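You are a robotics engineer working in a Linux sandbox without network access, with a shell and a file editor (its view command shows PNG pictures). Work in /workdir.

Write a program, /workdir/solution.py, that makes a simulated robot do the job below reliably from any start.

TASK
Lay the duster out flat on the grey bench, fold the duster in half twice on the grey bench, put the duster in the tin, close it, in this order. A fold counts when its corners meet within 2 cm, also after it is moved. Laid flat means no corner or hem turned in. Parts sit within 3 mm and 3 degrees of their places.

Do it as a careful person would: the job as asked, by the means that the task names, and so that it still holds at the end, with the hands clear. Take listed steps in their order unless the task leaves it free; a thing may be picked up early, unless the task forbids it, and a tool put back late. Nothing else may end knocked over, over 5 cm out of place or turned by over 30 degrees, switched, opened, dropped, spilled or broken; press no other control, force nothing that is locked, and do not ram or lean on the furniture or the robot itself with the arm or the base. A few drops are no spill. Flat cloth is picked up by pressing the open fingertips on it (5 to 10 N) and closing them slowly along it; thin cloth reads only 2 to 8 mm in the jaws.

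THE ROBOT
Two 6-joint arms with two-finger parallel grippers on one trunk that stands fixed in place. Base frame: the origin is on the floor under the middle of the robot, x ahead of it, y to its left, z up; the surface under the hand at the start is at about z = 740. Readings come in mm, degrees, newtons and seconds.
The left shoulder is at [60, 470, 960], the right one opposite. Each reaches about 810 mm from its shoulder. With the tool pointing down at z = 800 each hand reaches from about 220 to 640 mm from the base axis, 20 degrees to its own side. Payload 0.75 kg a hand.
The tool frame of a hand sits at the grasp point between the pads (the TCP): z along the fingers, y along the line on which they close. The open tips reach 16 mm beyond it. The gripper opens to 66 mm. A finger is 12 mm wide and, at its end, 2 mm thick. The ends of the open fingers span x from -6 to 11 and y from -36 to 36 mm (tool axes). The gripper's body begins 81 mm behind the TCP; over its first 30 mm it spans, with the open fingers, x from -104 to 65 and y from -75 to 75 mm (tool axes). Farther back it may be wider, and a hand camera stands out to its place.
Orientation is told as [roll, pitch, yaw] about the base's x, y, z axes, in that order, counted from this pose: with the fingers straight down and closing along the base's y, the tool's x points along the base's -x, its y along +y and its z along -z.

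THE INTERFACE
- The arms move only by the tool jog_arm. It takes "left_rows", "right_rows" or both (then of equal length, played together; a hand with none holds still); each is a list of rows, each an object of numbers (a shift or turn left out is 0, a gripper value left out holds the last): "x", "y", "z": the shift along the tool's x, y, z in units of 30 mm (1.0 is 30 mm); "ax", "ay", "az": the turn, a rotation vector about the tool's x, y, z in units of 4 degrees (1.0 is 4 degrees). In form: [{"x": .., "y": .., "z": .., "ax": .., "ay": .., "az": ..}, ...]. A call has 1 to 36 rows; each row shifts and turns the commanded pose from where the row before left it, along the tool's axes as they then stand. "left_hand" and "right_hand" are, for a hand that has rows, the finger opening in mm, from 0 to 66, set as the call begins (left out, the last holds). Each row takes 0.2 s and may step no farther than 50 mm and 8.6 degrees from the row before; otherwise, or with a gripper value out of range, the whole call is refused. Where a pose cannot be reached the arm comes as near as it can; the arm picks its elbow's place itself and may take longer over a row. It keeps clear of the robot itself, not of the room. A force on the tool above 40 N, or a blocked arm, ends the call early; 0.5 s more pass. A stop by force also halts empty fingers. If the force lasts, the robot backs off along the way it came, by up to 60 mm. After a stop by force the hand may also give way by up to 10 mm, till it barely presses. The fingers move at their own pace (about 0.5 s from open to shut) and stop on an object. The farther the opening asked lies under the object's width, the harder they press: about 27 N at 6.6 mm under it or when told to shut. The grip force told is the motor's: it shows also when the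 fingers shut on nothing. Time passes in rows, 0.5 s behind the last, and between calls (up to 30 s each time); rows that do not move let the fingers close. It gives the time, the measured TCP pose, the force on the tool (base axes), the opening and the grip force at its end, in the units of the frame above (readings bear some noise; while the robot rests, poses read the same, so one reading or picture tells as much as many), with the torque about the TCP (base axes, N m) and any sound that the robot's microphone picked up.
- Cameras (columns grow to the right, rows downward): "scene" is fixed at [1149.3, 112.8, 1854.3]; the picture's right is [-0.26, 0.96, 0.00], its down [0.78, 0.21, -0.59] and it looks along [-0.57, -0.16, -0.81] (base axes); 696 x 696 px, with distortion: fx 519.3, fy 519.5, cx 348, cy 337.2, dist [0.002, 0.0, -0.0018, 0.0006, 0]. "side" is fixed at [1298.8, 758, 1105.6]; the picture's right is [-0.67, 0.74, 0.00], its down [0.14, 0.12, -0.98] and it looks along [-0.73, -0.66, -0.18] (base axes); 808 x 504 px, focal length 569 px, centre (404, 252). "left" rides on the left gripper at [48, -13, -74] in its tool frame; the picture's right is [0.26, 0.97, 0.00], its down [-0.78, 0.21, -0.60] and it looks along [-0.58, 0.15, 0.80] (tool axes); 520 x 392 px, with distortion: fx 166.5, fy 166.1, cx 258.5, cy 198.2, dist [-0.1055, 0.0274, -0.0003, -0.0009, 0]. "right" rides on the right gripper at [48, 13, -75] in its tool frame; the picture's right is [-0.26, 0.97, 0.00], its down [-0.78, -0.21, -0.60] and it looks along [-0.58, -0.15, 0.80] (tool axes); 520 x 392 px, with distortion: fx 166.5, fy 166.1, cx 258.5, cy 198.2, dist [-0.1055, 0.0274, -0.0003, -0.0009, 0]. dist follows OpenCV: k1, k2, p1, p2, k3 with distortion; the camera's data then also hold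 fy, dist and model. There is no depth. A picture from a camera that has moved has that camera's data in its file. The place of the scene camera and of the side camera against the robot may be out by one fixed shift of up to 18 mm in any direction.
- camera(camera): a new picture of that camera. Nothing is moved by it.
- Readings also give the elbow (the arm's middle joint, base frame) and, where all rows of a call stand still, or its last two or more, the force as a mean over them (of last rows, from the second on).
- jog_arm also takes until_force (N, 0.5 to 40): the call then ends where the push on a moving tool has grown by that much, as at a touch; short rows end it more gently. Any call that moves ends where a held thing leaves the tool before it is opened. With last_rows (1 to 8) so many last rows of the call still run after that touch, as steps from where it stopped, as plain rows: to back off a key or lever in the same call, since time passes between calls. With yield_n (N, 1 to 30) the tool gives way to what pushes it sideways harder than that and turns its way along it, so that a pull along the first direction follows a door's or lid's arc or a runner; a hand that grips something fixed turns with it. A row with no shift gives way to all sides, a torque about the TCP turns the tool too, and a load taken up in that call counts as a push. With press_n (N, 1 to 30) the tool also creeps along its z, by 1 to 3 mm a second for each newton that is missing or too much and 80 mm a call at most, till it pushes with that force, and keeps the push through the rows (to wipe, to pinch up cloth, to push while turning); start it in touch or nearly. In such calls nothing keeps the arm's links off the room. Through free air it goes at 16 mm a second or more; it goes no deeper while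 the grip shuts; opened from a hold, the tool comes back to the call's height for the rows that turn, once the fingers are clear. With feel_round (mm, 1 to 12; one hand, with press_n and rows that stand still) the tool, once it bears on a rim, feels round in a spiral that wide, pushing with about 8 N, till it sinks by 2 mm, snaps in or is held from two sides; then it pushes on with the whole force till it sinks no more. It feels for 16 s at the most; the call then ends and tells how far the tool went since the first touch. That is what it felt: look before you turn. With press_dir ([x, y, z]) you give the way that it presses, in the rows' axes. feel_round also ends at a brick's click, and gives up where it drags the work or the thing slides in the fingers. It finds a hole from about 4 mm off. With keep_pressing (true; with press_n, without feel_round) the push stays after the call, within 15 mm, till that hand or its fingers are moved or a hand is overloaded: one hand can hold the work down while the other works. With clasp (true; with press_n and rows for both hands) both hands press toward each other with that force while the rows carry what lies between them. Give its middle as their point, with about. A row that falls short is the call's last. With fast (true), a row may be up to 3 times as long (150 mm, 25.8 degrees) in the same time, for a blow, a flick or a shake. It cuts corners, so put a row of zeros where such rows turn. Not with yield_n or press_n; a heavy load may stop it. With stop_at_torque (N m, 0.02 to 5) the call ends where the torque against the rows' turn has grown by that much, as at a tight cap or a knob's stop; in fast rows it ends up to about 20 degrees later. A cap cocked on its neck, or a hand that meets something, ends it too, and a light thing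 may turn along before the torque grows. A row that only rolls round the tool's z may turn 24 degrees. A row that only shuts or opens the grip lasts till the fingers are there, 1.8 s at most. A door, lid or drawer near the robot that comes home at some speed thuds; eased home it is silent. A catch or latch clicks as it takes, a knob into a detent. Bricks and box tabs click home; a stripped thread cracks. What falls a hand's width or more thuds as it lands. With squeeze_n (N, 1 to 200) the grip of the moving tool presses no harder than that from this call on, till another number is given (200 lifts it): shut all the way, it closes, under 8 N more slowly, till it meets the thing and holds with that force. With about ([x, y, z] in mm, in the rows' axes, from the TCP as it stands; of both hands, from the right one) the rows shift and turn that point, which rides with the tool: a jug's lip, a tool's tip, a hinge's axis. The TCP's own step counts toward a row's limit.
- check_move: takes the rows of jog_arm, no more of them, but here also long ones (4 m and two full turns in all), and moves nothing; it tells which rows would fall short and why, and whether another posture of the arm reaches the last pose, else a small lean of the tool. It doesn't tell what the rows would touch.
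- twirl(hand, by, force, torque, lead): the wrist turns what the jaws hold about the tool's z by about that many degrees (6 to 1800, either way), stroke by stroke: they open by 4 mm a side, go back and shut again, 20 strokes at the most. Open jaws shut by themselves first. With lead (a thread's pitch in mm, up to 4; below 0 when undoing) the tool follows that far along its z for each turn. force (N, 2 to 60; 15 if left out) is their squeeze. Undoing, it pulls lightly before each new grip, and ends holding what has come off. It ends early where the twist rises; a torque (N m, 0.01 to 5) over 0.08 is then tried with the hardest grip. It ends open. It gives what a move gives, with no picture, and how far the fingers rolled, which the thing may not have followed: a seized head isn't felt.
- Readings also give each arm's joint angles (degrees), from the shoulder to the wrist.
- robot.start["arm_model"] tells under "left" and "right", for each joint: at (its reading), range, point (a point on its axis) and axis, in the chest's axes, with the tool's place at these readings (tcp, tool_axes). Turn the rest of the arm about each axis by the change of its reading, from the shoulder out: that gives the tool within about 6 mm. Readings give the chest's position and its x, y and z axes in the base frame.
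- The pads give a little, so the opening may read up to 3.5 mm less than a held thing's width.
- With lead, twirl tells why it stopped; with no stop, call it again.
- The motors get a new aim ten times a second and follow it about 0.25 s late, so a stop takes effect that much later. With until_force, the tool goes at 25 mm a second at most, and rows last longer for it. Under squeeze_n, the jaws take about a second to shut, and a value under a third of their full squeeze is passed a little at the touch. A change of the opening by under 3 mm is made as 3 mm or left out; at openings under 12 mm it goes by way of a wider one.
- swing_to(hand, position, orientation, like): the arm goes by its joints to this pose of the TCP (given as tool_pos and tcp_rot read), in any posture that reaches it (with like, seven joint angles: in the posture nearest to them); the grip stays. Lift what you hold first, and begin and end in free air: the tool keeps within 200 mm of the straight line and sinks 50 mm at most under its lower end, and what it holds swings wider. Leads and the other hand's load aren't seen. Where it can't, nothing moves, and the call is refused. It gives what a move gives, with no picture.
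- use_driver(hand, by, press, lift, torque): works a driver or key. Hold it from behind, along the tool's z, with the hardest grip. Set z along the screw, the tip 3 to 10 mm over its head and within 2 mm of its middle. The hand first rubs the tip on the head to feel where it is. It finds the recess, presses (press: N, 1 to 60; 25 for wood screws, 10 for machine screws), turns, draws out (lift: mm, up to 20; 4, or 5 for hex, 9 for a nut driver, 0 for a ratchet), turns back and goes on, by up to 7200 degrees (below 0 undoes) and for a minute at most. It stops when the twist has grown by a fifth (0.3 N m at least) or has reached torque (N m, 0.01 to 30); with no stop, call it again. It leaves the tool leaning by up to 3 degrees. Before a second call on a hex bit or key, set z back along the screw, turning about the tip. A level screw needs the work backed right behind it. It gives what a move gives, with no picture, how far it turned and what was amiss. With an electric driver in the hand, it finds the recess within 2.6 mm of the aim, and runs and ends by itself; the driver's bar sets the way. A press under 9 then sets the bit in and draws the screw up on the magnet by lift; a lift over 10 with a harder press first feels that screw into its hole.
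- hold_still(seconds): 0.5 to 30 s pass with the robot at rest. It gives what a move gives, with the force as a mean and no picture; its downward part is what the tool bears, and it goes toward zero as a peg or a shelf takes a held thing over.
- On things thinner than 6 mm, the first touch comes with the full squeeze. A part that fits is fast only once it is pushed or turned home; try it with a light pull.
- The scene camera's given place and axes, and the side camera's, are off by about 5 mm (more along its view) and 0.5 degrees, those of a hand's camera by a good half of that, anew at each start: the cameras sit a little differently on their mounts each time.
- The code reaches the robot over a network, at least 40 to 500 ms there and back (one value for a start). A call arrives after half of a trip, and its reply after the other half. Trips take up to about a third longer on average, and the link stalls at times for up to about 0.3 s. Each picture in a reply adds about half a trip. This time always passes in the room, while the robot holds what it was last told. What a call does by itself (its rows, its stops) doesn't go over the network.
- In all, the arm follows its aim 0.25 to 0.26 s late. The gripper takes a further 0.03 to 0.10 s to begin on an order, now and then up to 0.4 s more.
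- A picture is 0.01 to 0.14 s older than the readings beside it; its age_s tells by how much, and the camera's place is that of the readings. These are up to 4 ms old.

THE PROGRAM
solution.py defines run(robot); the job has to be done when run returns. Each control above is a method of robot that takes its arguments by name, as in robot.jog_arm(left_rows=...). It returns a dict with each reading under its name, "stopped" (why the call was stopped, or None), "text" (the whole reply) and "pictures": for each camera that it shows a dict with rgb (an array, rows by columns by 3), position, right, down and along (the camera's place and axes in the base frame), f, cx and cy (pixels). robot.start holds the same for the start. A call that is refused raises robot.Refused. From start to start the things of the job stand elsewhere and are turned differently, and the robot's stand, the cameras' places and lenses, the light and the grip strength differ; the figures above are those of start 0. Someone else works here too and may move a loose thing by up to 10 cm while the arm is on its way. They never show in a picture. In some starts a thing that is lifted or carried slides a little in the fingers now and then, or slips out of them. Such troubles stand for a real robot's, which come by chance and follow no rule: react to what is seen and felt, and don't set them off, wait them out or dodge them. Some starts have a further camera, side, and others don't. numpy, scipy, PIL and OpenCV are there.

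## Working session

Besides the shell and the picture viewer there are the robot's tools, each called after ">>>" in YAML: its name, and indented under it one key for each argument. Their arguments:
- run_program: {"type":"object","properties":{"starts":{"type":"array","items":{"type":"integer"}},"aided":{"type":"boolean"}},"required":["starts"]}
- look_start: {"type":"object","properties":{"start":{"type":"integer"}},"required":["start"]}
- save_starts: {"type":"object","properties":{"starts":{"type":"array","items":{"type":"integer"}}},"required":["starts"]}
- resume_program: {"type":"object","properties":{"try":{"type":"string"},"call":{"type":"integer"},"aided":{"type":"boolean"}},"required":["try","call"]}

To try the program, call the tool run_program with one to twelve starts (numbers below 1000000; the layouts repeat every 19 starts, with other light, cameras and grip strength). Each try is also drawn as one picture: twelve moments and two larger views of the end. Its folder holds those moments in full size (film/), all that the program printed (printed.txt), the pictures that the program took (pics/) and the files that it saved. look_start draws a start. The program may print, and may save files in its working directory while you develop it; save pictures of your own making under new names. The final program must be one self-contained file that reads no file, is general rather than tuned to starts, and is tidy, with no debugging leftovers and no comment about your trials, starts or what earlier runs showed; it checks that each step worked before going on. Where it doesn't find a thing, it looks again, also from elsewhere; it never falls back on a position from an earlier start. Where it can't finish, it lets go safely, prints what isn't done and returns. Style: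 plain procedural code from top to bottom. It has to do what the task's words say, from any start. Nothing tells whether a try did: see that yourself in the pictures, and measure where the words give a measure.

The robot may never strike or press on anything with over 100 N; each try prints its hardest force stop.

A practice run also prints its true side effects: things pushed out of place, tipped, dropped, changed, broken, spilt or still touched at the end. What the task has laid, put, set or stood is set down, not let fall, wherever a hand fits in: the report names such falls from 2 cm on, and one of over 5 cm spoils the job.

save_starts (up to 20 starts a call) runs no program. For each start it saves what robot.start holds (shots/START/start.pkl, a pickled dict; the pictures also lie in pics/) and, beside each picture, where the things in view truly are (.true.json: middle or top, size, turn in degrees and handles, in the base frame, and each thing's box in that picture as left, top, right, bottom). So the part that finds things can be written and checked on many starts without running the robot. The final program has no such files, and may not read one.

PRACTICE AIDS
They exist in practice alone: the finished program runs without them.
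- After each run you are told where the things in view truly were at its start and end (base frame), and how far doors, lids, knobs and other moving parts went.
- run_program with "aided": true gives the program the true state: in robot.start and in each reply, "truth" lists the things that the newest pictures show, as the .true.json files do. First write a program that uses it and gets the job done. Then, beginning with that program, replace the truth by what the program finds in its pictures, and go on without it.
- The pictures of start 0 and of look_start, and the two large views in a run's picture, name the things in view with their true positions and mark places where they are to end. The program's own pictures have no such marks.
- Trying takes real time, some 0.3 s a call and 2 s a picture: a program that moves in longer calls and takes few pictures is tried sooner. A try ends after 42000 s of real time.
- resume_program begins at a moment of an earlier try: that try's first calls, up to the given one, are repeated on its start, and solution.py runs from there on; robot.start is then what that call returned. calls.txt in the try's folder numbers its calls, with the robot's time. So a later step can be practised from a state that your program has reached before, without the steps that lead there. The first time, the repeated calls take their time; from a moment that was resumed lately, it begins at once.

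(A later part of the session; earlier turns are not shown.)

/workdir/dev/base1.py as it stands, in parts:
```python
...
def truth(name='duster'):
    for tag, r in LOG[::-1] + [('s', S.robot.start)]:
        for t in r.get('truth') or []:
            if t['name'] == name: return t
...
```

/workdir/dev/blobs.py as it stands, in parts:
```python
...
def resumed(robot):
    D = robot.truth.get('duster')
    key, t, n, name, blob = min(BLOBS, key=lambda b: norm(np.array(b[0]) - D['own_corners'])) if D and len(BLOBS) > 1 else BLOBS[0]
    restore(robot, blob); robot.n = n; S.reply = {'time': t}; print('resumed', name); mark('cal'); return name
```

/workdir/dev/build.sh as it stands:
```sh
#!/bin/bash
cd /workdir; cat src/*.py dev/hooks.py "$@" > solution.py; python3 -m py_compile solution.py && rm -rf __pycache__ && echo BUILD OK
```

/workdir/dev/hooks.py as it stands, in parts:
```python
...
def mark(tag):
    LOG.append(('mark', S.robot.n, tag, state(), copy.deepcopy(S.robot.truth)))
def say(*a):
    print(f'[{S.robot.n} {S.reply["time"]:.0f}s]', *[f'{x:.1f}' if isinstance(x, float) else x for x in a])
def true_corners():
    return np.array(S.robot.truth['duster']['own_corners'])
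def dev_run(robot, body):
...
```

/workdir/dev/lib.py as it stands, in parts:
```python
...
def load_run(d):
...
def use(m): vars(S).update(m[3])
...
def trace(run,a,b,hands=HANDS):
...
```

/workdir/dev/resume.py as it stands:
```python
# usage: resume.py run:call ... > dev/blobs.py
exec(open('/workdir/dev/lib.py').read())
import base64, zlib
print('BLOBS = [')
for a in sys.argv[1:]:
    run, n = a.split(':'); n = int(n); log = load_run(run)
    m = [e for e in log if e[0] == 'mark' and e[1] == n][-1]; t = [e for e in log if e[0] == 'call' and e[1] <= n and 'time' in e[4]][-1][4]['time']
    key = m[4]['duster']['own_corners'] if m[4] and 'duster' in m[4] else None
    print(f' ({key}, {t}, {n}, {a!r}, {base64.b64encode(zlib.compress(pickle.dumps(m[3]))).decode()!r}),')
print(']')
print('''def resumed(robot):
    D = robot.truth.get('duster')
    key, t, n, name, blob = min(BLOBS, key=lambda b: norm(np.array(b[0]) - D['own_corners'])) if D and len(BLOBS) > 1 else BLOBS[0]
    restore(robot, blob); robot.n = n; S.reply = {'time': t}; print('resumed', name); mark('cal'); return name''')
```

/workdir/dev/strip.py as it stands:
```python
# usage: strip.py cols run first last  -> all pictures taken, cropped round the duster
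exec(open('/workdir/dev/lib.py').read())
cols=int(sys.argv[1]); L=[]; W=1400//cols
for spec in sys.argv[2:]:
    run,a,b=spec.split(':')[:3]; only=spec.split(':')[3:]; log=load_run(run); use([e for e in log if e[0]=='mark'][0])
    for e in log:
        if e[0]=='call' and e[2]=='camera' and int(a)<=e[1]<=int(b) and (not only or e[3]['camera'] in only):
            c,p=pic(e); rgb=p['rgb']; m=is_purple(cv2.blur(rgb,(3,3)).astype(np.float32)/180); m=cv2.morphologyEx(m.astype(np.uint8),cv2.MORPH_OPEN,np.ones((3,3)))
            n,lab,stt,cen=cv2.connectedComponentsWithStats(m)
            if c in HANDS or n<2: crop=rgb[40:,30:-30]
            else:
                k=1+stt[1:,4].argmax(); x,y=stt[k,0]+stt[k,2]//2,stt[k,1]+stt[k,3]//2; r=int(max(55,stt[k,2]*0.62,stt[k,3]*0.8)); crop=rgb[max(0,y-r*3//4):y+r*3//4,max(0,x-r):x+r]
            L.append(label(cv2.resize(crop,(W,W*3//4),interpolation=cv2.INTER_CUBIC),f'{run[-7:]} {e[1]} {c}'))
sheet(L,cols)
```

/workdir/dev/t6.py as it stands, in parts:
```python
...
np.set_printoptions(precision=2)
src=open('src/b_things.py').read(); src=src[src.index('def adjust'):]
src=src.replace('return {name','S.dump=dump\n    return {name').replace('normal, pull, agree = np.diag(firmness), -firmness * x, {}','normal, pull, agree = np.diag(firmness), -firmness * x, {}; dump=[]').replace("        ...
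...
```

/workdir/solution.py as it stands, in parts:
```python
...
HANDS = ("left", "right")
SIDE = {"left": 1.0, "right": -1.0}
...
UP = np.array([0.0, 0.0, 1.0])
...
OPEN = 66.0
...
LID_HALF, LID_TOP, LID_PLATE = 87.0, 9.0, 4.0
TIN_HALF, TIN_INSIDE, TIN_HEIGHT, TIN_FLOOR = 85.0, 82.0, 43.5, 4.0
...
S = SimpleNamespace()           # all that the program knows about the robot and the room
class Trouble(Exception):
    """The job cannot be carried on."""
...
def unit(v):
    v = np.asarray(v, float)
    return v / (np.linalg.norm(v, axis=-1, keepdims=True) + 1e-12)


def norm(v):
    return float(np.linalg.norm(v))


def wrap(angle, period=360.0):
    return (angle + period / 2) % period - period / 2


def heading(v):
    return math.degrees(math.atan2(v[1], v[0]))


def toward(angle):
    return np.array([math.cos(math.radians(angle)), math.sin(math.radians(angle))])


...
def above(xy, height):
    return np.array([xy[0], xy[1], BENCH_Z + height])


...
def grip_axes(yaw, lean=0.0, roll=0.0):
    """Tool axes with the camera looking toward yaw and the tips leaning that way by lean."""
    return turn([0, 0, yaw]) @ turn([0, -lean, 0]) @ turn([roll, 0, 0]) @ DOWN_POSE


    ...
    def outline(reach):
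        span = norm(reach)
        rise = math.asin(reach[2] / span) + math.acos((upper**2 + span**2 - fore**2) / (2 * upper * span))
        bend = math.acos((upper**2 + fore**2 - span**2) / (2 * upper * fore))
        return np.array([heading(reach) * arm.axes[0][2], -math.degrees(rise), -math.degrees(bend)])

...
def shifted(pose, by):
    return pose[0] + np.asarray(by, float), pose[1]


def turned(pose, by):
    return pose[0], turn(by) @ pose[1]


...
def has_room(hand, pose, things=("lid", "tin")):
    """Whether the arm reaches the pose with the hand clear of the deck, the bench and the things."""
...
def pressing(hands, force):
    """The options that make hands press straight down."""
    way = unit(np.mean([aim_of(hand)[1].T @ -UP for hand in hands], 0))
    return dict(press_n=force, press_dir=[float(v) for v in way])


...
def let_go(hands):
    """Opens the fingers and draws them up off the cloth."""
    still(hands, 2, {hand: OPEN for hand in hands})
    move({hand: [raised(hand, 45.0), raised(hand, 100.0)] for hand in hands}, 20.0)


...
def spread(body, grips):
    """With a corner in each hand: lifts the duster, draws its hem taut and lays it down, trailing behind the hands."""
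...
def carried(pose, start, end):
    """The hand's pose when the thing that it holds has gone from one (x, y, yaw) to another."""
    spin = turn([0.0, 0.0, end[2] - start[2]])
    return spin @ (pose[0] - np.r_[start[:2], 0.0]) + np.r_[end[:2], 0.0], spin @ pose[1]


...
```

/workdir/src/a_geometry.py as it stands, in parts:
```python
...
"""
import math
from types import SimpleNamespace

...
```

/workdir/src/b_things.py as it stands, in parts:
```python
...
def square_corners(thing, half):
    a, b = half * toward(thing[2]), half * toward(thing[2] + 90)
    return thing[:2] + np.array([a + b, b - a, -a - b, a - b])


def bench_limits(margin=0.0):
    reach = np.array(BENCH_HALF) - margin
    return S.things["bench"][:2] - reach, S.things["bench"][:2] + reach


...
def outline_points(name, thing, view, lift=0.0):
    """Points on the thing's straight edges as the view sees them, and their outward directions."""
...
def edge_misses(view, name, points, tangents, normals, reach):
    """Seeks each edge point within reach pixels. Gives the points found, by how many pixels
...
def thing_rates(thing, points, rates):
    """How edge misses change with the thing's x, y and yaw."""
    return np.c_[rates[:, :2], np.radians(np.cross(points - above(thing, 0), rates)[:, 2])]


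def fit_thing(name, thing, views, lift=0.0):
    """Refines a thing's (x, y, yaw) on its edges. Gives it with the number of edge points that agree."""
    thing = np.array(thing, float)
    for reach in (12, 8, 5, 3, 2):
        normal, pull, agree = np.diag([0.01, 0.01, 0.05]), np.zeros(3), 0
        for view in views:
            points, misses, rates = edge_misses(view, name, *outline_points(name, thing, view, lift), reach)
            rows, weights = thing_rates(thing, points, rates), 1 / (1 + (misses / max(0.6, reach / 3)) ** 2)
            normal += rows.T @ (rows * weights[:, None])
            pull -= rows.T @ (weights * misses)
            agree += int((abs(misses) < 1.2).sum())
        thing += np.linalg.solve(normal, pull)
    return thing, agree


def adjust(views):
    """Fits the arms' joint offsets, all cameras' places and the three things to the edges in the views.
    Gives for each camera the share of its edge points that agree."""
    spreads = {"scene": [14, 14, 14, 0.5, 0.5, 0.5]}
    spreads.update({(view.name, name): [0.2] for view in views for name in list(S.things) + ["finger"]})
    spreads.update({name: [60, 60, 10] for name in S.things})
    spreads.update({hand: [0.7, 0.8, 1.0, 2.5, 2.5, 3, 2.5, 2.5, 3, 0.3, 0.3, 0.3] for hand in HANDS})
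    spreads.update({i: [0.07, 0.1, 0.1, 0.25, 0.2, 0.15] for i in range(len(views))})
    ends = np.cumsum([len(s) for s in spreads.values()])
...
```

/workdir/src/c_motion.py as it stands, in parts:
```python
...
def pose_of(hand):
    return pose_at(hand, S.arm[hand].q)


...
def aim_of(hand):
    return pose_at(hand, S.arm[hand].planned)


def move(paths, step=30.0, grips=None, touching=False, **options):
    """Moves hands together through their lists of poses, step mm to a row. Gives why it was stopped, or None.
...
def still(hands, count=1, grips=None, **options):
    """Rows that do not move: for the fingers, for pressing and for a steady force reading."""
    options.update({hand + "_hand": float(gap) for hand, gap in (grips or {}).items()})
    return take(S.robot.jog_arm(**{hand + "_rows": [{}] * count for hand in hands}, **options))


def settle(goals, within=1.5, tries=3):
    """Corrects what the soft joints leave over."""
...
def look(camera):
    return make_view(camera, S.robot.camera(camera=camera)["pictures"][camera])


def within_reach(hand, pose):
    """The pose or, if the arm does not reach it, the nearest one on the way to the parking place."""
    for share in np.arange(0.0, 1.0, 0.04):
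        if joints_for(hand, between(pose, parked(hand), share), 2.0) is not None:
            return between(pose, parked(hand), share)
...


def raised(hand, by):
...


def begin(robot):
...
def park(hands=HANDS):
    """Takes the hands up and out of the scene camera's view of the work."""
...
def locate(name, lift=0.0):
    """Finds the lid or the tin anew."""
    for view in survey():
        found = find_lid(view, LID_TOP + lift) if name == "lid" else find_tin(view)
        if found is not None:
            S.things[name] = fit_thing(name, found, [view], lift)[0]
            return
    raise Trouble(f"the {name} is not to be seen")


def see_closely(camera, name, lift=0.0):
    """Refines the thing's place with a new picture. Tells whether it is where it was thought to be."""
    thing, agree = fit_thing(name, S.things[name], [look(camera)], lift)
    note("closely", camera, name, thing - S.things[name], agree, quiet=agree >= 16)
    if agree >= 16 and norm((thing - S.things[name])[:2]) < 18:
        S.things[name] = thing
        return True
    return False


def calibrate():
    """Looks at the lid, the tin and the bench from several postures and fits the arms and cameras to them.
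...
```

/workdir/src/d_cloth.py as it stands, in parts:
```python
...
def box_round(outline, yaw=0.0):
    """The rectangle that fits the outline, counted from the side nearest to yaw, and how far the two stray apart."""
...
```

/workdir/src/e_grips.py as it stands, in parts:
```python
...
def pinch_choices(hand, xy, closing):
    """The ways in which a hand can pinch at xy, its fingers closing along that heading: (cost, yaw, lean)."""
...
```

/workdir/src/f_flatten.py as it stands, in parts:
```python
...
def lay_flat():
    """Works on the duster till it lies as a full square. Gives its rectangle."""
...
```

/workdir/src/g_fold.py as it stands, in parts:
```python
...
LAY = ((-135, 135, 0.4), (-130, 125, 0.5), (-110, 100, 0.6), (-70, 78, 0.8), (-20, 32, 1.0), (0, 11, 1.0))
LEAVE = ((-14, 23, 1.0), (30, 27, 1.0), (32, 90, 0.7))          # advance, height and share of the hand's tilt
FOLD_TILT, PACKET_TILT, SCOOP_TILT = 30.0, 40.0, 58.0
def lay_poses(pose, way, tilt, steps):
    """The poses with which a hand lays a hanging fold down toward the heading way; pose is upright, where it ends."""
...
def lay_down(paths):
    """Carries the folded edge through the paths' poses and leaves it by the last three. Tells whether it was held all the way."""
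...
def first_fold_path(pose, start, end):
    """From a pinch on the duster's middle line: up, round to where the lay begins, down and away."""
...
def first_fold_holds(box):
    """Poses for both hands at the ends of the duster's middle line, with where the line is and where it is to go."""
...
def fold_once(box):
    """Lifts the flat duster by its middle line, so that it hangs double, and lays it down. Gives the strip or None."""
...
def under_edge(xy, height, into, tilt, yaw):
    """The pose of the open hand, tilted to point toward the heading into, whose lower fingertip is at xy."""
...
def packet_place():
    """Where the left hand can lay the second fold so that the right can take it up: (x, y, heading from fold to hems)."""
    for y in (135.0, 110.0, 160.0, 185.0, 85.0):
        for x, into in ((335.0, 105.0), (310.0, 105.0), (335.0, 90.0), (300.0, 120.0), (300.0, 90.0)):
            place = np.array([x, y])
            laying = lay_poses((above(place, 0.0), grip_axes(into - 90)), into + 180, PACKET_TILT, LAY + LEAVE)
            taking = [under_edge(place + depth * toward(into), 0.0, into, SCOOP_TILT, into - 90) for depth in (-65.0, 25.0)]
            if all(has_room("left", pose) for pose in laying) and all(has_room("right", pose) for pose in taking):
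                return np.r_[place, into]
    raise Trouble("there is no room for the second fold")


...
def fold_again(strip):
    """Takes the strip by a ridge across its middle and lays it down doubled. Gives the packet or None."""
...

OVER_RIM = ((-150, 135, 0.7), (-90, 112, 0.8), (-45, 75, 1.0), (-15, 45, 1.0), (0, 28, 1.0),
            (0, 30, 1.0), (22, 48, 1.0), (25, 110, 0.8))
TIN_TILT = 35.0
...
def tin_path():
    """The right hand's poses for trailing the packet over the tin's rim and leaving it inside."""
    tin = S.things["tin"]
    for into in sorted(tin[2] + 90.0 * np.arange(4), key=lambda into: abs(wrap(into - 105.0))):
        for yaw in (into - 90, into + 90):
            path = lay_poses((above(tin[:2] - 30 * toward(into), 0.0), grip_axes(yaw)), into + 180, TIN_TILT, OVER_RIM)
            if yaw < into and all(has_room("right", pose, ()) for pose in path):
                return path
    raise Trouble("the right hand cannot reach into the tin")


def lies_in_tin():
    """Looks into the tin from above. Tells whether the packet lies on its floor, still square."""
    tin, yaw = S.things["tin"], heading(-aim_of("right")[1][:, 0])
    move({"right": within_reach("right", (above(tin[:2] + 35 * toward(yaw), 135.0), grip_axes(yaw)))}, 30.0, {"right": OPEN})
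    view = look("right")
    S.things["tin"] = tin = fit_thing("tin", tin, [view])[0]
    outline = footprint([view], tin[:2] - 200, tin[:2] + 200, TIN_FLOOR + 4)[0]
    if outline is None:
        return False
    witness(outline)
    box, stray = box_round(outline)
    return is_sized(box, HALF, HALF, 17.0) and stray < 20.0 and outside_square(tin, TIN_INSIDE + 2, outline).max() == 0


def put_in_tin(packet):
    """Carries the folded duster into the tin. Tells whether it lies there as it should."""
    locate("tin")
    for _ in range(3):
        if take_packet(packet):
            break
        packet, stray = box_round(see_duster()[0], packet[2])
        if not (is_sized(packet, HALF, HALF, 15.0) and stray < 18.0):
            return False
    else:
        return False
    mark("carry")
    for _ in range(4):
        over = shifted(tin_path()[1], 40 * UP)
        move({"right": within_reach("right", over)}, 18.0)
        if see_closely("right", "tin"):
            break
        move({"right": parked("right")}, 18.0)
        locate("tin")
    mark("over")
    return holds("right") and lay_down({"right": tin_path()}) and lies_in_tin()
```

```bash
cd /workdir; python3 - <<'E'
def sub(f,a,b,cnt=1):
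    s=open(f).read(); assert a in s,(f,a); open(f,'w').write(s.replace(a,b,cnt))
sub('src/g_fold.py','''        over = shifted(tin_path()[1], 40 * UP)
        move({"right": within_reach("right", over)}, 18.0)''','''        move({"right": within_reach("right", shifted(tin_path()[1], 50 * UP))}, 18.0)''')
sub('src/g_fold.py','OVER_RIM = ((-150, 135, 0.7), (-90, 112, 0.8), (-45, 75, 1.0), (-15, 45, 1.0), (0, 28, 1.0),\n            (0, 30','OVER_RIM = ((-140, 160, 0.5), (-50, 160, 0.3), (-140, 160, 0.5), (-140, 128, 0.7), (-90, 112, 0.8), (-45, 75, 1.0), (-15, 45, 1.0), (0, 28, 1.0),\n            (0, 30')
sub('src/g_fold.py','OVER_RIM = ((-140, 160, 0.5), (-50, 160, 0.3), (-140, 160, 0.5), (-140, 128, 0.7), (-90, 112, 0.8), (-45, 75, 1.0), (-15, 45, 1.0), (0, 28, 1.0),\n            (0, 30','OVER_RIM = ((-50, 160, 0.3), (-140, 155, 0.5), (-140, 128, 0.7), (-90, 112, 0.8), (-45, 75, 1.0), (-15, 45, 1.0),\n            (0, 28, 1.0), (0, 30')
sub('src/g_fold.py','''move({"right": within_reach("right", shifted(tin_path()[1], 50 * UP))}, 18.0)''','''move({"right": tin_path()[0]}, 18.0)''')
sub('src/g_fold.py','lay_down({"right": tin_path()})','lay_down({"right": tin_path()[1:]})')
sub('src/g_fold.py','''    for into in sorted(tin[2] + 90.0 * np.arange(4), key=lambda into: abs(wrap(into - 105.0))):
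        for yaw in (into - 90, into + 90):
            path = lay_poses((above(tin[:2] - 30 * toward(into), 0.0), grip_axes(yaw)), into + 180, TIN_TILT, OVER_RIM)
            if yaw < into and all(has_room("right", pose, ()) for pose in path):
                return path
''','''    for into in sorted(tin[2] + 90.0 * np.arange(4), key=lambda into: abs(wrap(into - 105.0))):
        path = lay_poses((above(tin[:2] - 30 * toward(into), 0.0), grip_axes(into - 90)), into + 180, TIN_TILT, OVER_RIM)
        if all(has_room("right", pose, ()) for pose in path):
            return path
''')
s=open('src/b_things.py').read()
a=s.index('def fit_thing'); b=s.index('def adjust')
s=s[:a]+'''def fit_thing(name, thing, view, lift=0.0, loose=False):
    """Refines a thing's (x, y, yaw) on its edges; if loose, its height and slant too. Gives it with the number of
    edge points that agree and with how much higher than told its four corners are."""
    x = np.r_[thing, 0.0, 0.0, 0.0]
    firmness = np.array([0.01, 0.01, 0.05] + [0.02 if loose else 1e6] * 3)
    for reach in (12, 12, 8, 5, 3, 2):
        points, tangents, normals = outline_points(name, x[:3], view, lift)
        points[:, 2] += x[3] + (points[:, :2] - x[:2]) @ x[4:] / LID_HALF
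        points, misses, rates = edge_misses(view, name, points, tangents, normals, reach)
        rows = np.c_[thing_rates(x, points, rates), rates[:, 2], rates[:, 2:] * (points[:, :2] - x[:2]) / LID_HALF]
        weights = 1 / (1 + (misses / max(0.6, reach / 3)) ** 2)
        x -= np.linalg.solve(np.diag(firmness) + rows.T @ (rows * weights[:, None]), rows.T @ (weights * misses))
    return x[:3], int((abs(misses) < 1.2).sum()), x[3] + (square_corners(x, LID_HALF) - x[:2]) @ x[4:] / LID_HALF


'''+s[b:]
open('src/b_things.py','w').write(s)
sub('src/c_motion.py','fit_thing(name, found, [view], lift)','fit_thing(name, found, view, lift)')
sub('src/c_motion.py','thing, agree = fit_thing(name, S.things[name], [look(camera)], lift)','thing, agree, _ = fit_thing(name, S.things[name], look(camera), lift)')
sub('src/g_fold.py','fit_thing("tin", tin, [view])','fit_thing("tin", tin, view)')
E
cat > src/h_lid.py <<'E'


# ---------------------------------------------------------------- the lid

KNOB_HOLD = 14.0                        # the fingertips' height over the lid's underside when they hold its knob
SEATED = 39.5                           # how much higher the lid lies on the tin than on the bench


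def holds_knob(hand):
    return 20 < S.arm[hand].gap < 36


def knob_hold(hand, goal, lift, goal_lift):
    """A pose on the lid's knob from which the hand can carry the lid to the goal, and by how much it is then turned."""
    lid, choices = S.things["lid"], []
    for lean in (0.0, 10.0, 20.0, 30.0):
        for yaw in lid[2] + 90.0 * np.arange(4):
            pose = above(lid, KNOB_HOLD + lift), grip_axes(yaw, lean)
            for spin in wrap(goal[2] - lid[2], 90.0) + np.array([0.0, 90.0, -90.0]):
                end = shifted(carried(pose, lid, np.r_[goal[:2], lid[2] + spin]), (goal_lift - lift) * UP)
                if all(has_room(hand, shifted(p, rise * UP), ()) for p in (pose, end) for rise in (0.0, 75.0)):
                    awkward = abs(wrap(yaw + 25 * SIDE[hand])) + abs(wrap(yaw + spin + 25 * SIDE[hand]))
                    choices.append((awkward + abs(spin), pose, spin))
        if choices:
            return min(choices, key=lambda choice: choice[0])[1:]
    return None


def pick_lid(hand, goal, lift=0.0, goal_lift=0.0):
    """Grips the lid's knob. Gives the hand's pose, the lid's (x, y, yaw) and its turn on the way to the goal, or None."""
    for rise in (75.0, 45.0):
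        hold = knob_hold(hand, goal, lift, goal_lift)
        if hold is None:
            return None
        clear = raised(hand, max(0.0, hold[0][0][2] + rise - aim_of(hand)[0][2]))
        move({hand: [clear, shifted(hold[0], rise * UP)]}, 40.0, {hand: OPEN})
    hold = knob_hold(hand, goal, lift, goal_lift) if see_closely(hand, "lid", lift) else None
    if hold is None or move({hand: [shifted(hold[0], 28 * UP), hold[0]]}, 10.0):
        return None
    settle({hand: hold[0]}, 1.5, 2)
    still([hand], 2, {hand: 0.0})
    if not holds_knob(hand):
        return None
    pose, lid = pose_of(hand), S.things["lid"]
    closing = unit(pose[1][:2, 1])
    lid[:2] += closing * ((pose[0][:2] - lid[:2]) @ closing)
    centred = lid.copy()
    seen = see_closely(hand, "lid", lift)
    note("knob", seen, S.things["lid"] - centred, gauge()[0], quiet=True)
    return pose, S.things["lid"].copy(), hold[1]


def move_lid(hand, goal, lift=0.0):
    """Carries the lid to a place on the bench. Tells whether it then lies there."""
    hold = pick_lid(hand, goal, lift)
    if hold:
        pose, lid, spin = hold
        end = shifted(carried(pose, lid, np.r_[goal[:2], lid[2] + spin]), -lift * UP)
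        move({hand: [shifted(pose, 18 * UP), shifted(end, (lift + 18) * UP), shifted(end, 6 * UP)]}, 25.0)
        move({hand: shifted(end, -1.5 * UP)}, 3.0)
    let_go([hand])
    park()
    locate("lid")
    note("lid moved", bool(hold), S.things["lid"][:2] - goal[:2])
    return norm((S.things["lid"] - goal)[:2]) < 25


def clear_lid():
    """Sets the lid aside, to the left, if it lies where the duster is to be spread."""
    for _ in range(5):
        if square_corners(S.things["lid"], LID_HALF)[:, 1].min() > 295:
            return
        x, y = np.clip(S.things["lid"][0], 300.0, 450.0), min(425.0, bench_limits(95.0)[1][1])
        move_lid("left", np.array([x, y, 0.0]))
    raise Trouble("the lid could not be set aside")


def passing_place():
    """A place beside the tin where both hands reach the lid."""
    return np.array([340.0, max(10.0, square_corners(S.things["tin"], TIN_HALF)[:, 1].max() + 140), S.things["tin"][2]])


def height_seen(name, place, pose, lift=0.0):
    """How much higher than told the thing's corners are, as the right hand's camera shows them from this pose."""
    move({"right": pose}, 30.0, {"right": OPEN})
    thing, agree, heights = fit_thing(name, place, look("right"), lift, loose=True)
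    note("height", name, thing - place, agree, heights)
    return heights if agree >= 16 else None


def put_lid_on():
    """Measures the tin from where the hand will let go of the lid, then fetches the lid and sets it on.
    Gives whether it is seated, or None if it never got to the tin."""
    hand = "right"
    hold = knob_hold(hand, S.things["tin"], 0.0, SEATED)
    if hold is None:
        return None
    end = shifted(carried(hold[0], S.things["lid"], np.r_[S.things["tin"][:2], S.things["lid"][2] + hold[1]]), SEATED * UP)
    lookout = shifted(end, 75 * UP)
    rim = height_seen("tin", S.things["tin"], lookout)
    move({hand: shifted(end, 45 * UP)}, 20.0)
    if rim is None or not see_closely(hand, "tin"):
        return None
    move({hand: end}, 10.0)
    see_closely(hand, "tin")
    hold = pick_lid(hand, S.things["tin"], 0.0, SEATED)
    tin = S.things["tin"]
    found, agree, _ = fit_thing("tin", tin, look("scene"))
    note("tin again", found - tin, agree)
    if not hold or agree < 8 or norm((found - tin)[:2]) > 9:
        let_go([hand])
        return None
    pose, lid, spin = hold
    S.things["lid"] = np.r_[tin[:2], lid[2] + spin + wrap(tin[2] - lid[2] - spin, 90.0)]
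    end = shifted(carried(pose, lid, S.things["lid"]), SEATED * UP)
    move({hand: [shifted(pose, (SEATED + 24) * UP), shifted(end, 24 * UP), shifted(end, 12 * UP)]}, 25.0)
    settle({hand: shifted(end, 12 * UP)}, 0.8, 3)
    move({hand: shifted(end, 1 * UP)}, 3.0, touching=True)
    still([hand], 5, **pressing([hand], 4.0))
    note("down", pose_of(hand)[0] - end[0], S.arm[hand].gap)
    still([hand], 2, {hand: OPEN})
    move({hand: raised(hand, 45.0)}, 20.0)
    top = height_seen("lid", S.things["lid"], lookout, SEATED)
    note("free", lid_on_tin())
    return top is not None and top.mean() - rim.mean() < 2.5 and np.ptp(top - rim) < 5.0


def close_tin():
    """Passes the lid from the left hand to the right and sets it on the tin, again if it does not sit."""
    for _ in range(8):
        park()
        locate("lid")
        locate("tin")
        mark("lid")
        if S.things["lid"][1] > passing_place()[1] + 40 or knob_hold("right", S.things["tin"], 0.0, SEATED) is None:
            move_lid("left", passing_place())
            continue
        seated = put_lid_on()
        if seated:
            return
        if seated is not None:
            park()
            locate("lid", SEATED)
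            move_lid("right", passing_place(), SEATED + 3)
    raise Trouble("the lid does not sit on the tin")
E
cat > src/i_main.py <<'E'


# ---------------------------------------------------------------- the job

def pack_duster():
    """Lays the duster flat, folds it twice and puts it in the tin; begins again where a step has gone wrong."""
    for _ in range(7):
        park()
        locate("tin")
        locate("lid")
        clear_lid()
        square = lay_flat()
        mark("flat")
        strip = fold_once(square)
        mark("strip")
        packet = None if strip is None else fold_again(strip)
        mark("packet")
        if packet is not None and put_in_tin(packet):
            return
    raise Trouble("the duster is not folded and in the tin")


def run(robot):
    begin(robot)
    left_to_do = "lay the duster flat, fold it twice, put it in the tin, close the tin"
    try:
        if not calibrate():
            park()
            calibrate()
        mark("cal")
        pack_duster()
        left_to_do = "close the tin"
        close_tin()
        park()
    except (Trouble, robot.Refused) as reason:
        print(f"Stopped: {reason}. Not done: {left_to_do}.")
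        let_go(HANDS)
E
cat >> dev/hooks.py <<'E'
def glance(*cams, quiet=False):
    for c in cams:
        try: S.robot.camera(camera=c)
        except S.robot.Refused: pass
def spread_of():
    C = true_corners(); D = np.linalg.norm(C[:, None] - C[None], axis=2)
    return np.sort(D[np.triu_indices(4, 1)]).round().astype(int)
def tell_corners(cam=None):
    if cam: glance(cam)
    return (spread_of(),) if 'duster' in S.robot.truth else ()
def witness(outline):
    box, stray = box_round(outline); mark('see'); D = S.robot.truth.get('duster')
    say('SEE', box[3:].round().astype(int), f'stray {stray:.0f} area {cv2.contourArea(outline.astype(np.float32)) / 240**2:.2f}', *((f"| open {D['lies_open']}", spread_of(), f"top {D['top_z'] - 740:.0f}") if D else ()))
def confess(pair):
    if 'duster' in S.robot.truth:
        C = true_corners(); D = {h: np.linalg.norm(C[:, :2] - g.corner.place, axis=1) for h, g in pair[1].items()}
        say('pair', pair[0], *[f'{h[0]} c{d.argmin()}/{d.min():.0f}' for h, d in D.items()])
_gauge, _lid_on_tin = gauge, lid_on_tin
def gauge(): return _gauge() if 'tin' in S.robot.truth else (None, None)
def lid_on_tin(): return _lid_on_tin() if 'tin' in S.robot.truth else None
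job = run
E
cat > dev/e9.py <<'E'
def body(robot):
    resumed(robot); locate('tin'); locate('lid')
    strip = fold_once(lay_flat()); mark('strip')
    packet = fold_again(strip); mark('packet')
    say('in tin', put_in_tin(packet)); close_tin(); park(); look('scene')
def run(robot): dev_run(robot, body)
E
echo 'def run(robot): dev_run(robot, job)' > dev/full.py
python3 dev/resume.py 016_start13:162 > dev/blobs.py; dev/build.sh dev/blobs.py dev/e9.py; python3 -m pyflakes solution.py 2>&1 | head
cat > dev/t21.py <<'E'
exec(open('/workdir/dev/lib.py').read())
def note(*a,**k): pass
log=load_run('027_start13'); use([e for e in log if e[0]=='mark'][0])
for st in range(19):
    T={t['name']: t for t in json.load(open(f'/workdir/shots/{st}/pics/000_scene.true.json'))['things']}
    S.things['tin']=np.r_[T['tin']['centre'][:2],T['tin']['yaw']]; S.things['lid']=np.array([400,425,0.]); t=time.time()
    r=[]
    for a in (-44,-20,0,20,44):
        for x in (350,420):
            p=first_fold_holds(np.array([x,0,a,243,243.])); r.append('-' if p is None else int(p[2][1]))
    tp=tin_path()
    print(st,S.things['tin'],r,packet_place(),round(heading(-tp[0][1][:,0])),round(time.time()-t,1))
E
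python3 dev/t21.py
```

```text
python3.13: No module named pyflakes
0 [ 499. -421.   51.] [40, 40, 40, 40, 40, 40, 40, 40, 40, '-'] [335. 135.  90.] 51 2.4
1 [ 355. -218.  -82.] [50, 50, '-', '-', '-', '-', '-', '-', 50, '-'] [335. 135.  90.] 8 3.6
2 [ 409. -307.  125.] [40, 40, 40, 40, 40, 40, 40, 40, 40, '-'] [335. 135.  90.] 35 2.3
3 [ 430. -221.    4.] [42, 42, 42, '-', '-', '-', '-', '-', 42, '-'] [335. 135.  90.] 4 3.4
4 [ 465. -358. -152.] [40, 40, 40, 40, 40, 40, 40, 40, 40, '-'] [335. 135.  90.] 28 2.3
5 [ 511. -316.   20.] [40, 40, 40, 40, 40, 40, 40, 40, 40, '-'] [335. 135.  90.] 20 2.3
6 [ 470. -388.  -26.] [40, 40, 40, 40, 40, 40, 40, 40, 40, '-'] [335. 135.  90.] -26 2.5
7 [ 400. -286.   97.] [40, 40, 40, 40, 40, 40, 40, 40, 40, '-'] [335. 135.  90.] 7 2.2
8 [ 366. -282.  105.] [40, 40, 40, 40, 40, 40, 40, 40, 40, '-'] [335. 135.  90.] 15 2.0
9 [ 374. -369.  -90.] [40, 40, 40, 40, 40, 40, 40, 40, 40, '-'] [335. 135.  90.] 0 2.1
10 [ 398. -328. -101.] [40, 40, 40, 40, 40, 40, 40, 40, 40, '-'] [335. 135.  90.] -11 2.1
11 [ 408. -233.  -91.] [40, 40, 40, 40, 40, 40, 40, 40, 40, '-'] [335. 135.  90.] -1 1.8
12 [ 406. -460.  -22.] [40, 40, 40, 40, 40, 40, 40, 40, 40, '-'] [335. 135.  90.] -22 2.2
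13 [ 281. -322. -177.] [40, 40, 40, 40, 40, 40, 40, 40, 40, '-'] [335. 135.  90.] 3 2.4
14 [ 475. -399. -165.] [40, 40, 40, 40, 40, 40, 40, 40, 40, '-'] [335. 135.  90.] 15 2.3
15 [ 433. -280.   96.] [40, 40, 40, 40, 40, 40, 40, 40, 40, '-'] [335. 135.  90.] 6 2.3
16 [ 391. -371.  133.] [40, 40, 40, 40, 40, 40, 40, 40, 40, '-'] [335. 135.  90.] 43 2.3
17 [ 430. -285.  156.] [40, 40, 40, 40, 40, 40, 40, 40, 40, '-'] [335. 135.  90.] -24 2.5
18 [ 519. -394.   66.] [40, 40, 40, 40, 40, 40, 40, 40, 40, '-'] [335. 135.  90.] -24 2.2Traceback (most recent call last):
  File "/workdir/dev/resume.py", line 7, in <module>
    m = [e for e in log if e[0] == 'mark' and e[1] == n][-1]; t = [e for e in log if e[0] == 'call' and e[1] <= n and 'time' in e[4]][-1][4]['time']
                                                                  ~~~~~~~~~~~~~~~~~~~~~~~~~~~~~~~~~~~~~~~~~~~~~~~~~~~~~~~~~~~~~~~~~~~^^^^
IndexError: list index out of range
  File "solution.py", line 1652
    BLOBS = [
            ^
SyntaxError: '[' was never closed
```

```bash
cd /workdir; cat > dev/t22.py <<'E'
exec(open('/workdir/dev/lib.py').read())
def note(*a,**k): pass
log=load_run('027_start13'); use([e for e in log if e[0]=='mark'][0])
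for h in HANDS: S.arm[h].offset*=0
S.things['tin']=np.array([355,-218,-82.]); S.things['lid']=np.array([400,425,0.])
for into in (90,97,105,115):
  for y in (110,135,160,185):
    r=[]
    for x in (280,300,320,340,360):
        place=np.array([x,y]); laying = lay_poses((above(place, 0.0), grip_axes(into - 90)), into + 180, PACKET_TILT, LAY + LEAVE)
        taking = [under_edge(place + d * toward(into), 0.0, into, SCOOP_TILT, into - 90) for d in (-65.0, 25.0)]
        r.append(''.join('.' if has_room('left',p) else 'x' for p in laying)+'/'+''.join('.' if has_room('right',p) else 'x' for p in taking))
    print(into,y,*r)
box=np.array([380,0,0,243,243.]); start=np.r_[box[:2],180]
for end in ((352,50,180),(352,50,170),(340,50,170),(340,50,180)):
  for h in HANDS:
    place = box[:2] + SIDE[h] * (HALF - 16) * toward(box[2] + 90)
    print(end,h,*[f"{yaw:.0f}/{lean:.0f} "+''.join('.' if has_room(h,s) else 'x' for s in first_fold_path((above(place,0),grip_axes(yaw,lean)),start,np.array(end,float))) for c,yaw,lean in pinch_choices(h,place,0) if abs(lean)<20])
E
python3 dev/t22.py
```

```text
90 110 ........./.. .......x./.. .......x./.. .....x.x./.. .....x.x./..
90 135 ........./.. ........./.. ........./.. .......x./.. .......x./.x
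90 160 ........./.. ........./.. ........./.x ........./.x ........./.x
90 185 ........./.x ........./.x ........./.x ........./.x ........./.x
97 110 .......x./.. .......x./.. .....x.x./.. .....x.x./.. .....xxx./..
97 135 ........./.. ........./.. .......x./.. .......x./.x .....x.x./.x
97 160 ........./.. ........./.x ........./.x ........./.x ........./.x
97 185 ........./.x ........./.x ........./.x ........./.x ........./.x
105 110 .......x./.. .......x./.. .....x.x./.. .....x.x./.. ....xxxx./.x
105 135 ........./.. ........./.. .......x./.x .......x./.x .....x.x./.x
105 160 ........./.x ........./.x ........./.x ........./.x .......x./.x
105 185 ........./.x ........./.x ........./.x ........./xx ........./xx
115 110 .......x./.. .....x.x./.. .....x.x./.x .....xxx./.x ....xxxxx/.x
115 135 ........./.x .......x./.x .......x./.x .....x.x./.x .....x.x./xx
115 160 ........./.x ........./.x ........./xx .......x./xx .......x./xx
115 185 ........./.x ........./xx ........./xx ........./xx ........./xx
(352, 50, 180) left 90/0 ...........x 90/12 .......x.x.x 90/-12 ............ -90/0 ............ -90/12 ............ -90/-12 ............
(352, 50, 180) right
(352, 50, 170) left 90/0 .......x.x.. 90/12 .......xxxx. 90/-12 .......xxxx. -90/0 ............ -90/12 .......xxxx. -90/-12 ............
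(352, 50, 170) right
(340, 50, 170) left 90/0 .......x.x.. 90/12 .......xxxx. 90/-12 .......xxxx. -90/0 ............ -90/12 .......xxx.. -90/-12 ............
(340, 50, 170) right
(340, 50, 180) left 90/0 ..........xx 90/12 .......x.xxx 90/-12 ..........x. -90/0 ..........x. -90/12 ..........x. -90/-12 ..........x.
(340, 50, 180) right
```

```bash
cd /workdir; python3 - <<'E'
s=open('src/g_fold.py').read()
a=s.index('    for y in (135.0, 110.0, 160.0'); b=s.index('    raise Trouble("there is no room for the second fold")')
s=s[:a]+'''    nearest = max(300.0, bench_limits()[0][0] + 72)
    for dx, y, into in itertools.product((0.0, -20.0, 20.0), (135.0, 150.0, 115.0, 175.0), (100.0, 90.0, 110.0, 80.0)):
        place = np.array([nearest + dx, y])
        laying = lay_poses((above(place, 0.0), grip_axes(into - 90)), into + 180, PACKET_TILT, LAY + LEAVE)
        taking = [under_edge(place + depth * toward(into), 0.0, into, SCOOP_TILT, into - 90) for depth in (-65.0, 20.0)]
        if all(has_room("left", pose) for pose in laying) and all(has_room("right", pose) for pose in taking):
            return np.r_[place, into]
'''+s[b:]
open('src/g_fold.py','w').write(s)
s=open('src/a_geometry.py').read().replace('import math\n','import itertools\nimport math\n',1); open('src/a_geometry.py','w').write(s)
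E
sed -i "s/t = \[e for e in log if e\[0\] == 'call' and e\[1\] <= n and 'time' in e\[4\]\]\[-1\]\[4\]\['time'\]/t = ([0] + [e[4]['time'] for e in log if e[0] == 'call' and e[1] <= n and 'time' in e[4]])[-1]/" dev/resume.py
python3 dev/resume.py 016_start13:161 > dev/blobs.py; dev/build.sh dev/blobs.py dev/e9.py
cat > dev/names.py <<'E'
# undefined global names in a file
import sys,ast,builtins,symtable
src=open(sys.argv[1]).read(); top=symtable.symtable(src,'f','exec'); known={s.get_name() for s in top.get_symbols() if s.is_assigned() or s.is_imported() or s.is_namespace()}|set(dir(builtins)); used=set()
def walk(t):
    for s in t.get_symbols():
        if s.is_global() and s.is_referenced():
            used.add(s.get_name())
            if s.get_name() not in known: print('undefined',s.get_name(),'in',t.get_name())
    for c in t.get_children(): walk(c)
walk(top)
if len(sys.argv)>2: print('unused',sorted(known-used-set(dir(builtins))))
E
python3 dev/names.py solution.py
```

```text
BUILD OK
```

>>> resume_program:
  try: "016_start13"
  call: 161
  aided: true

```text
start 13: the program ran to its end; ended at 262 s after 23 calls; force stops 0; side effects: none; picture: runs/030_start13/film.png
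truly, at the start (base frame, mm): duster middle [273.0, -1.0, 755.0], its own corners [[196.0, 92.0, 754.0], [280.0, 30.0, 741.0], [334.0, -120.0, 741.0], [377.0, 8.0, 741.0]], 39% lying open; grey bench top [480.0, 10.0, 740.0], turned -90.0 degrees; box top [281.0, -322.0, 744.0], turned -177.0 degrees; tin middle [281.0, -322.0, 762.0], turned -177.0 degrees; blue lid middle [282.0, 264.0, 757.0], turned -85.0 degrees
truly, at the end (base frame, mm): duster middle [397.0, 44.0, 743.0], its own corners [[458.0, 166.0, 741.0], [458.0, 159.0, 741.0], [443.0, -85.0, 741.0], [446.0, -78.0, 741.0]], 51% lying open; grey bench top [480.0, 10.0, 740.0], turned -90.0 degrees; box top [281.0, -322.0, 744.0], turned -177.0 degrees; tin middle [281.0, -322.0, 762.0], turned -177.0 degrees; blue lid middle [277.0, 424.0, 757.0], turned -85.0 degrees
resumed 016_start13:161
[164 0s] SEE [238 238] stray 4 area 0.99 | open 1.0 [246 247 247 248 349 350] top 4
[184 262s] SEE [126 243] stray 25 area 0.51 | open 0.51 [  7   8 237 244 244 251] top 26
Traceback (most recent call last):
  File "solution.py", line 1602, in dev_run
    body(spy)
    ~~~~^^^^^
  File "solution.py", line 1663, in body
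    packet = fold_again(strip); mark('packet')
  File "solution.py", line 1291, in fold_again
    ridge = raise_ridge(strip)
  File "solution.py", line 1270, in raise_ridge
    hand, inward = "left", toward(strip[2])
                                  ~~~~~^^^
TypeError: 'NoneType' object is not subscriptable

wall 256
```

```bash
cd /workdir; python3 dev/strip.py 4 030_start13:164:300; python3 - <<'E'
exec(open('/workdir/dev/lib.py').read())
trace('030_start13',168,183)
for e in load_run('030_start13'):
    if e[0]=='note': print(e[1:])
E
```

```text
168 234s l [334.8 106.4  11.4] yaw-75 z[-0.1 -0.1] F-0 g55.5 r [393.3 -95.3  10.8] yaw106 z[-3.4 11.6] F2 g55.8  
169 234s l [335.3 108.6   7.8] yaw-76 z[-0.   0.5] F1 g55.5 r [393.6 -97.8   6.3] yaw105 z[-2.9 11.3] F-1 g55.8  
170 235s l [335.  105.8   8.2] yaw-75 z[-0.2 -0.3] F-0 g55.5 r [388.7 -98.4   6. ] yaw105 z[-3.7 10.9] F-2 g55.8  
171 236s l [336.6 105.1   4.4] yaw-76 z[ 0.2 -0.4] F1 g55.5 r [395.4 -92.5   7. ] yaw105 z[-2.2 12.2] F2 g55.8  
172 238s l [337.6 104.2   0.6] yaw-76 z[ 0.4 -0.7] F12 g55.8 r [398.1 -87.9   1.7] yaw105 z[-2.  12.9] F10 g56.1  
173 240s l [337.4 104.4   0.4] yaw-76 z[-0.1 -0.7] F8 g55.8 r [398.1 -87.7   1.2] yaw105 z[-2.8 12.6] F8 g56.1  
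174 241s l [337.6 104.2   0.2] yaw-76 z[-0.6 -0.5] F10 g55.5 r [398.3 -87.6   1.1] yaw105 z[-3.2 12.6] F11 g56.1  
175 242s l [337.7 104.1   0.2] yaw-76 z[-0.6 -0.5] F11 g55.5 r [398.5 -87.6   0.9] yaw105 z[-3.7 12.4] F10 g55.8  
176 243s l [337.7 104.    0.2] yaw-76 z[-0.6 -0.5] F11 g55.5 r [398.6 -87.5   1. ] yaw105 z[-3.7 12.4] F6 g55.5  
177 245s l [338.9 101.9   0.7] yaw-76 z[-0.1 -1. ] F3 g5.0 r [399.6 -84.5   1.2] yaw105 z[-3.1 12.9] F2 g6.8 stopped in row 1 (right hand): the held thing left the tool; the commanded pose is now the measured one ['stopped in row 1 (right hand): the held thing left the tool; the commanded pose is now the measured one']
178 246s l [339.3 103.8  10.7] yaw-76 z[ 0.1 -0.6] F-2 g2.2 r [398.3 -86.2   7.3] yaw105 z[-1.8 13. ] F-2 g1.9  
179 254s l [349.7 139.6  16.4] yaw-90 z[29.  -0.8] F2 g2.2 r [352.6 -65.   18.6] yaw97 z[28.4 12.7] F1 g1.6  
180 cam side [[457, 174, 741], [457, 167, 741], [458, -77, 741], [456, -73, 742]]
181 256s l [360.2 144.   22. ] yaw-90 z[28.4  0.3] F-3 g43.7 r [361.7 -68.6  21.1] yaw96 z[27.8 11.5] F-2 g43.7  
182 259s l [316.8 142.5  90.5] yaw-90 z[20.6 -0. ] F-2 g43.7 r [316.9 -71.1  89.3] yaw94 z[20.  11.4] F-2 g43.7  
183 262s l [299.2 332.5 260. ] yaw-30 z[0.1 0. ] F-2 g43.7 r [ 300.5 -332.   258.6] yaw30 z[-0.2  0.5] F-2 g43.7  
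(166, ('box', 'left', array([362.7,   4. ,  14.6, 243.1, 246.8]), array([-3.5, -4.7]), '1.00'))
(167, ('box', 'right', array([364.2,   6.2,  15.1, 239.5, 237. ]), array([-2. , -2.5]), '1.00'))
(172, ('level', '-0.33', '0.37'))
(173, ('level', '-0.19', '0.25'))
(174, ('level', '0.12', '0.29'))
(175, ('level', '0.14', '-0.14'))
(178, ('pinch', [2.2, 1.9]))
```

View /workdir/pics/m.png

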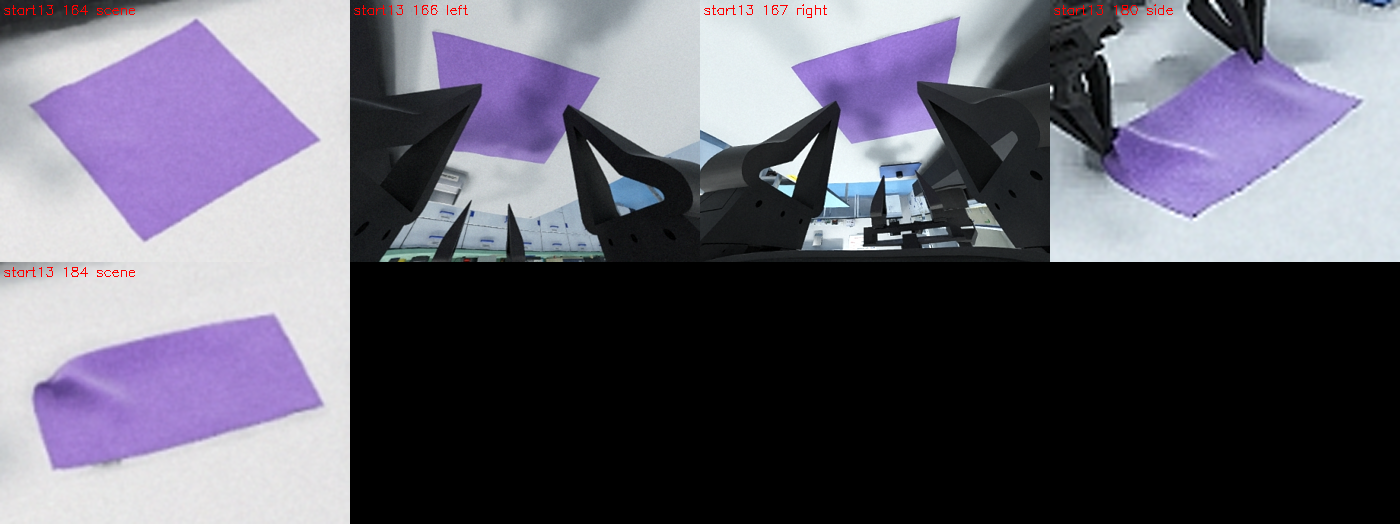

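```bash
cd /workdir; python3 dev/resume.py 030_start13:178 > dev/blobs.py; cat > dev/e9.py <<'E'
def body(robot):
    resumed(robot); box = np.array([366., 8.6, 14.7, 238, 238]); poses, start, end = first_fold_holds(box)
    paths = {h: first_fold_path((above(aim_of(h)[0], 0), poses[h][1]), start, end) for h in HANDS}
    glance('side', 'right', 'left')
    for a, b in ((0, 1), (1, 4), (4, 7), (7, 9)):
        move({h: p[a:b] for h, p in paths.items()}, 14.0); glance('side', 'right', 'left' if a else 'scene')
    move({h: p[9] for h, p in paths.items()}, 7.0, {h: 44.0 for h in HANDS}); glance('side', 'right', 'left')
    move({h: p[10:] for h, p in paths.items()}, 12.0); glance('side', 'right', 'left')
def run(robot): dev_run(robot, body)
E
dev/build.sh dev/blobs.py dev/e9.py
```

```text
BUILD OK
```

>>> resume_program:
  try: "030_start13"
  call: 178
  aided: true

```text
start 13: the program ran to its end; ended at 266 s after 27 calls; force stops 0; side effects: none; picture: runs/031_start13/film.png
truly, at the start (base frame, mm): duster middle [273.0, -1.0, 755.0], its own corners [[196.0, 92.0, 754.0], [280.0, 30.0, 741.0], [334.0, -120.0, 741.0], [377.0, 8.0, 741.0]], 39% lying open; grey bench top [480.0, 10.0, 740.0], turned -90.0 degrees; box top [281.0, -322.0, 744.0], turned -177.0 degrees; tin middle [281.0, -322.0, 762.0], turned -177.0 degrees; blue lid middle [282.0, 264.0, 757.0], turned -85.0 degrees
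truly, at the end (base frame, mm): duster middle [410.0, 48.0, 741.0], its own corners [[458.0, 175.0, 741.0], [460.0, 171.0, 741.0], [473.0, -73.0, 741.0], [474.0, -71.0, 741.0]], 52% lying open; grey bench top [480.0, 10.0, 740.0], turned -90.0 degrees; box top [281.0, -322.0, 744.0], turned -177.0 degrees; tin middle [281.0, -322.0, 762.0], turned -177.0 degrees; blue lid middle [277.0, 424.0, 757.0], turned -85.0 degrees
resumed 030_start13:178
wall 189
```

```bash
cd /workdir; python3 dev/strip.py 5 031_start13:164:300:side:right:scene
```

```text
(no output)
```

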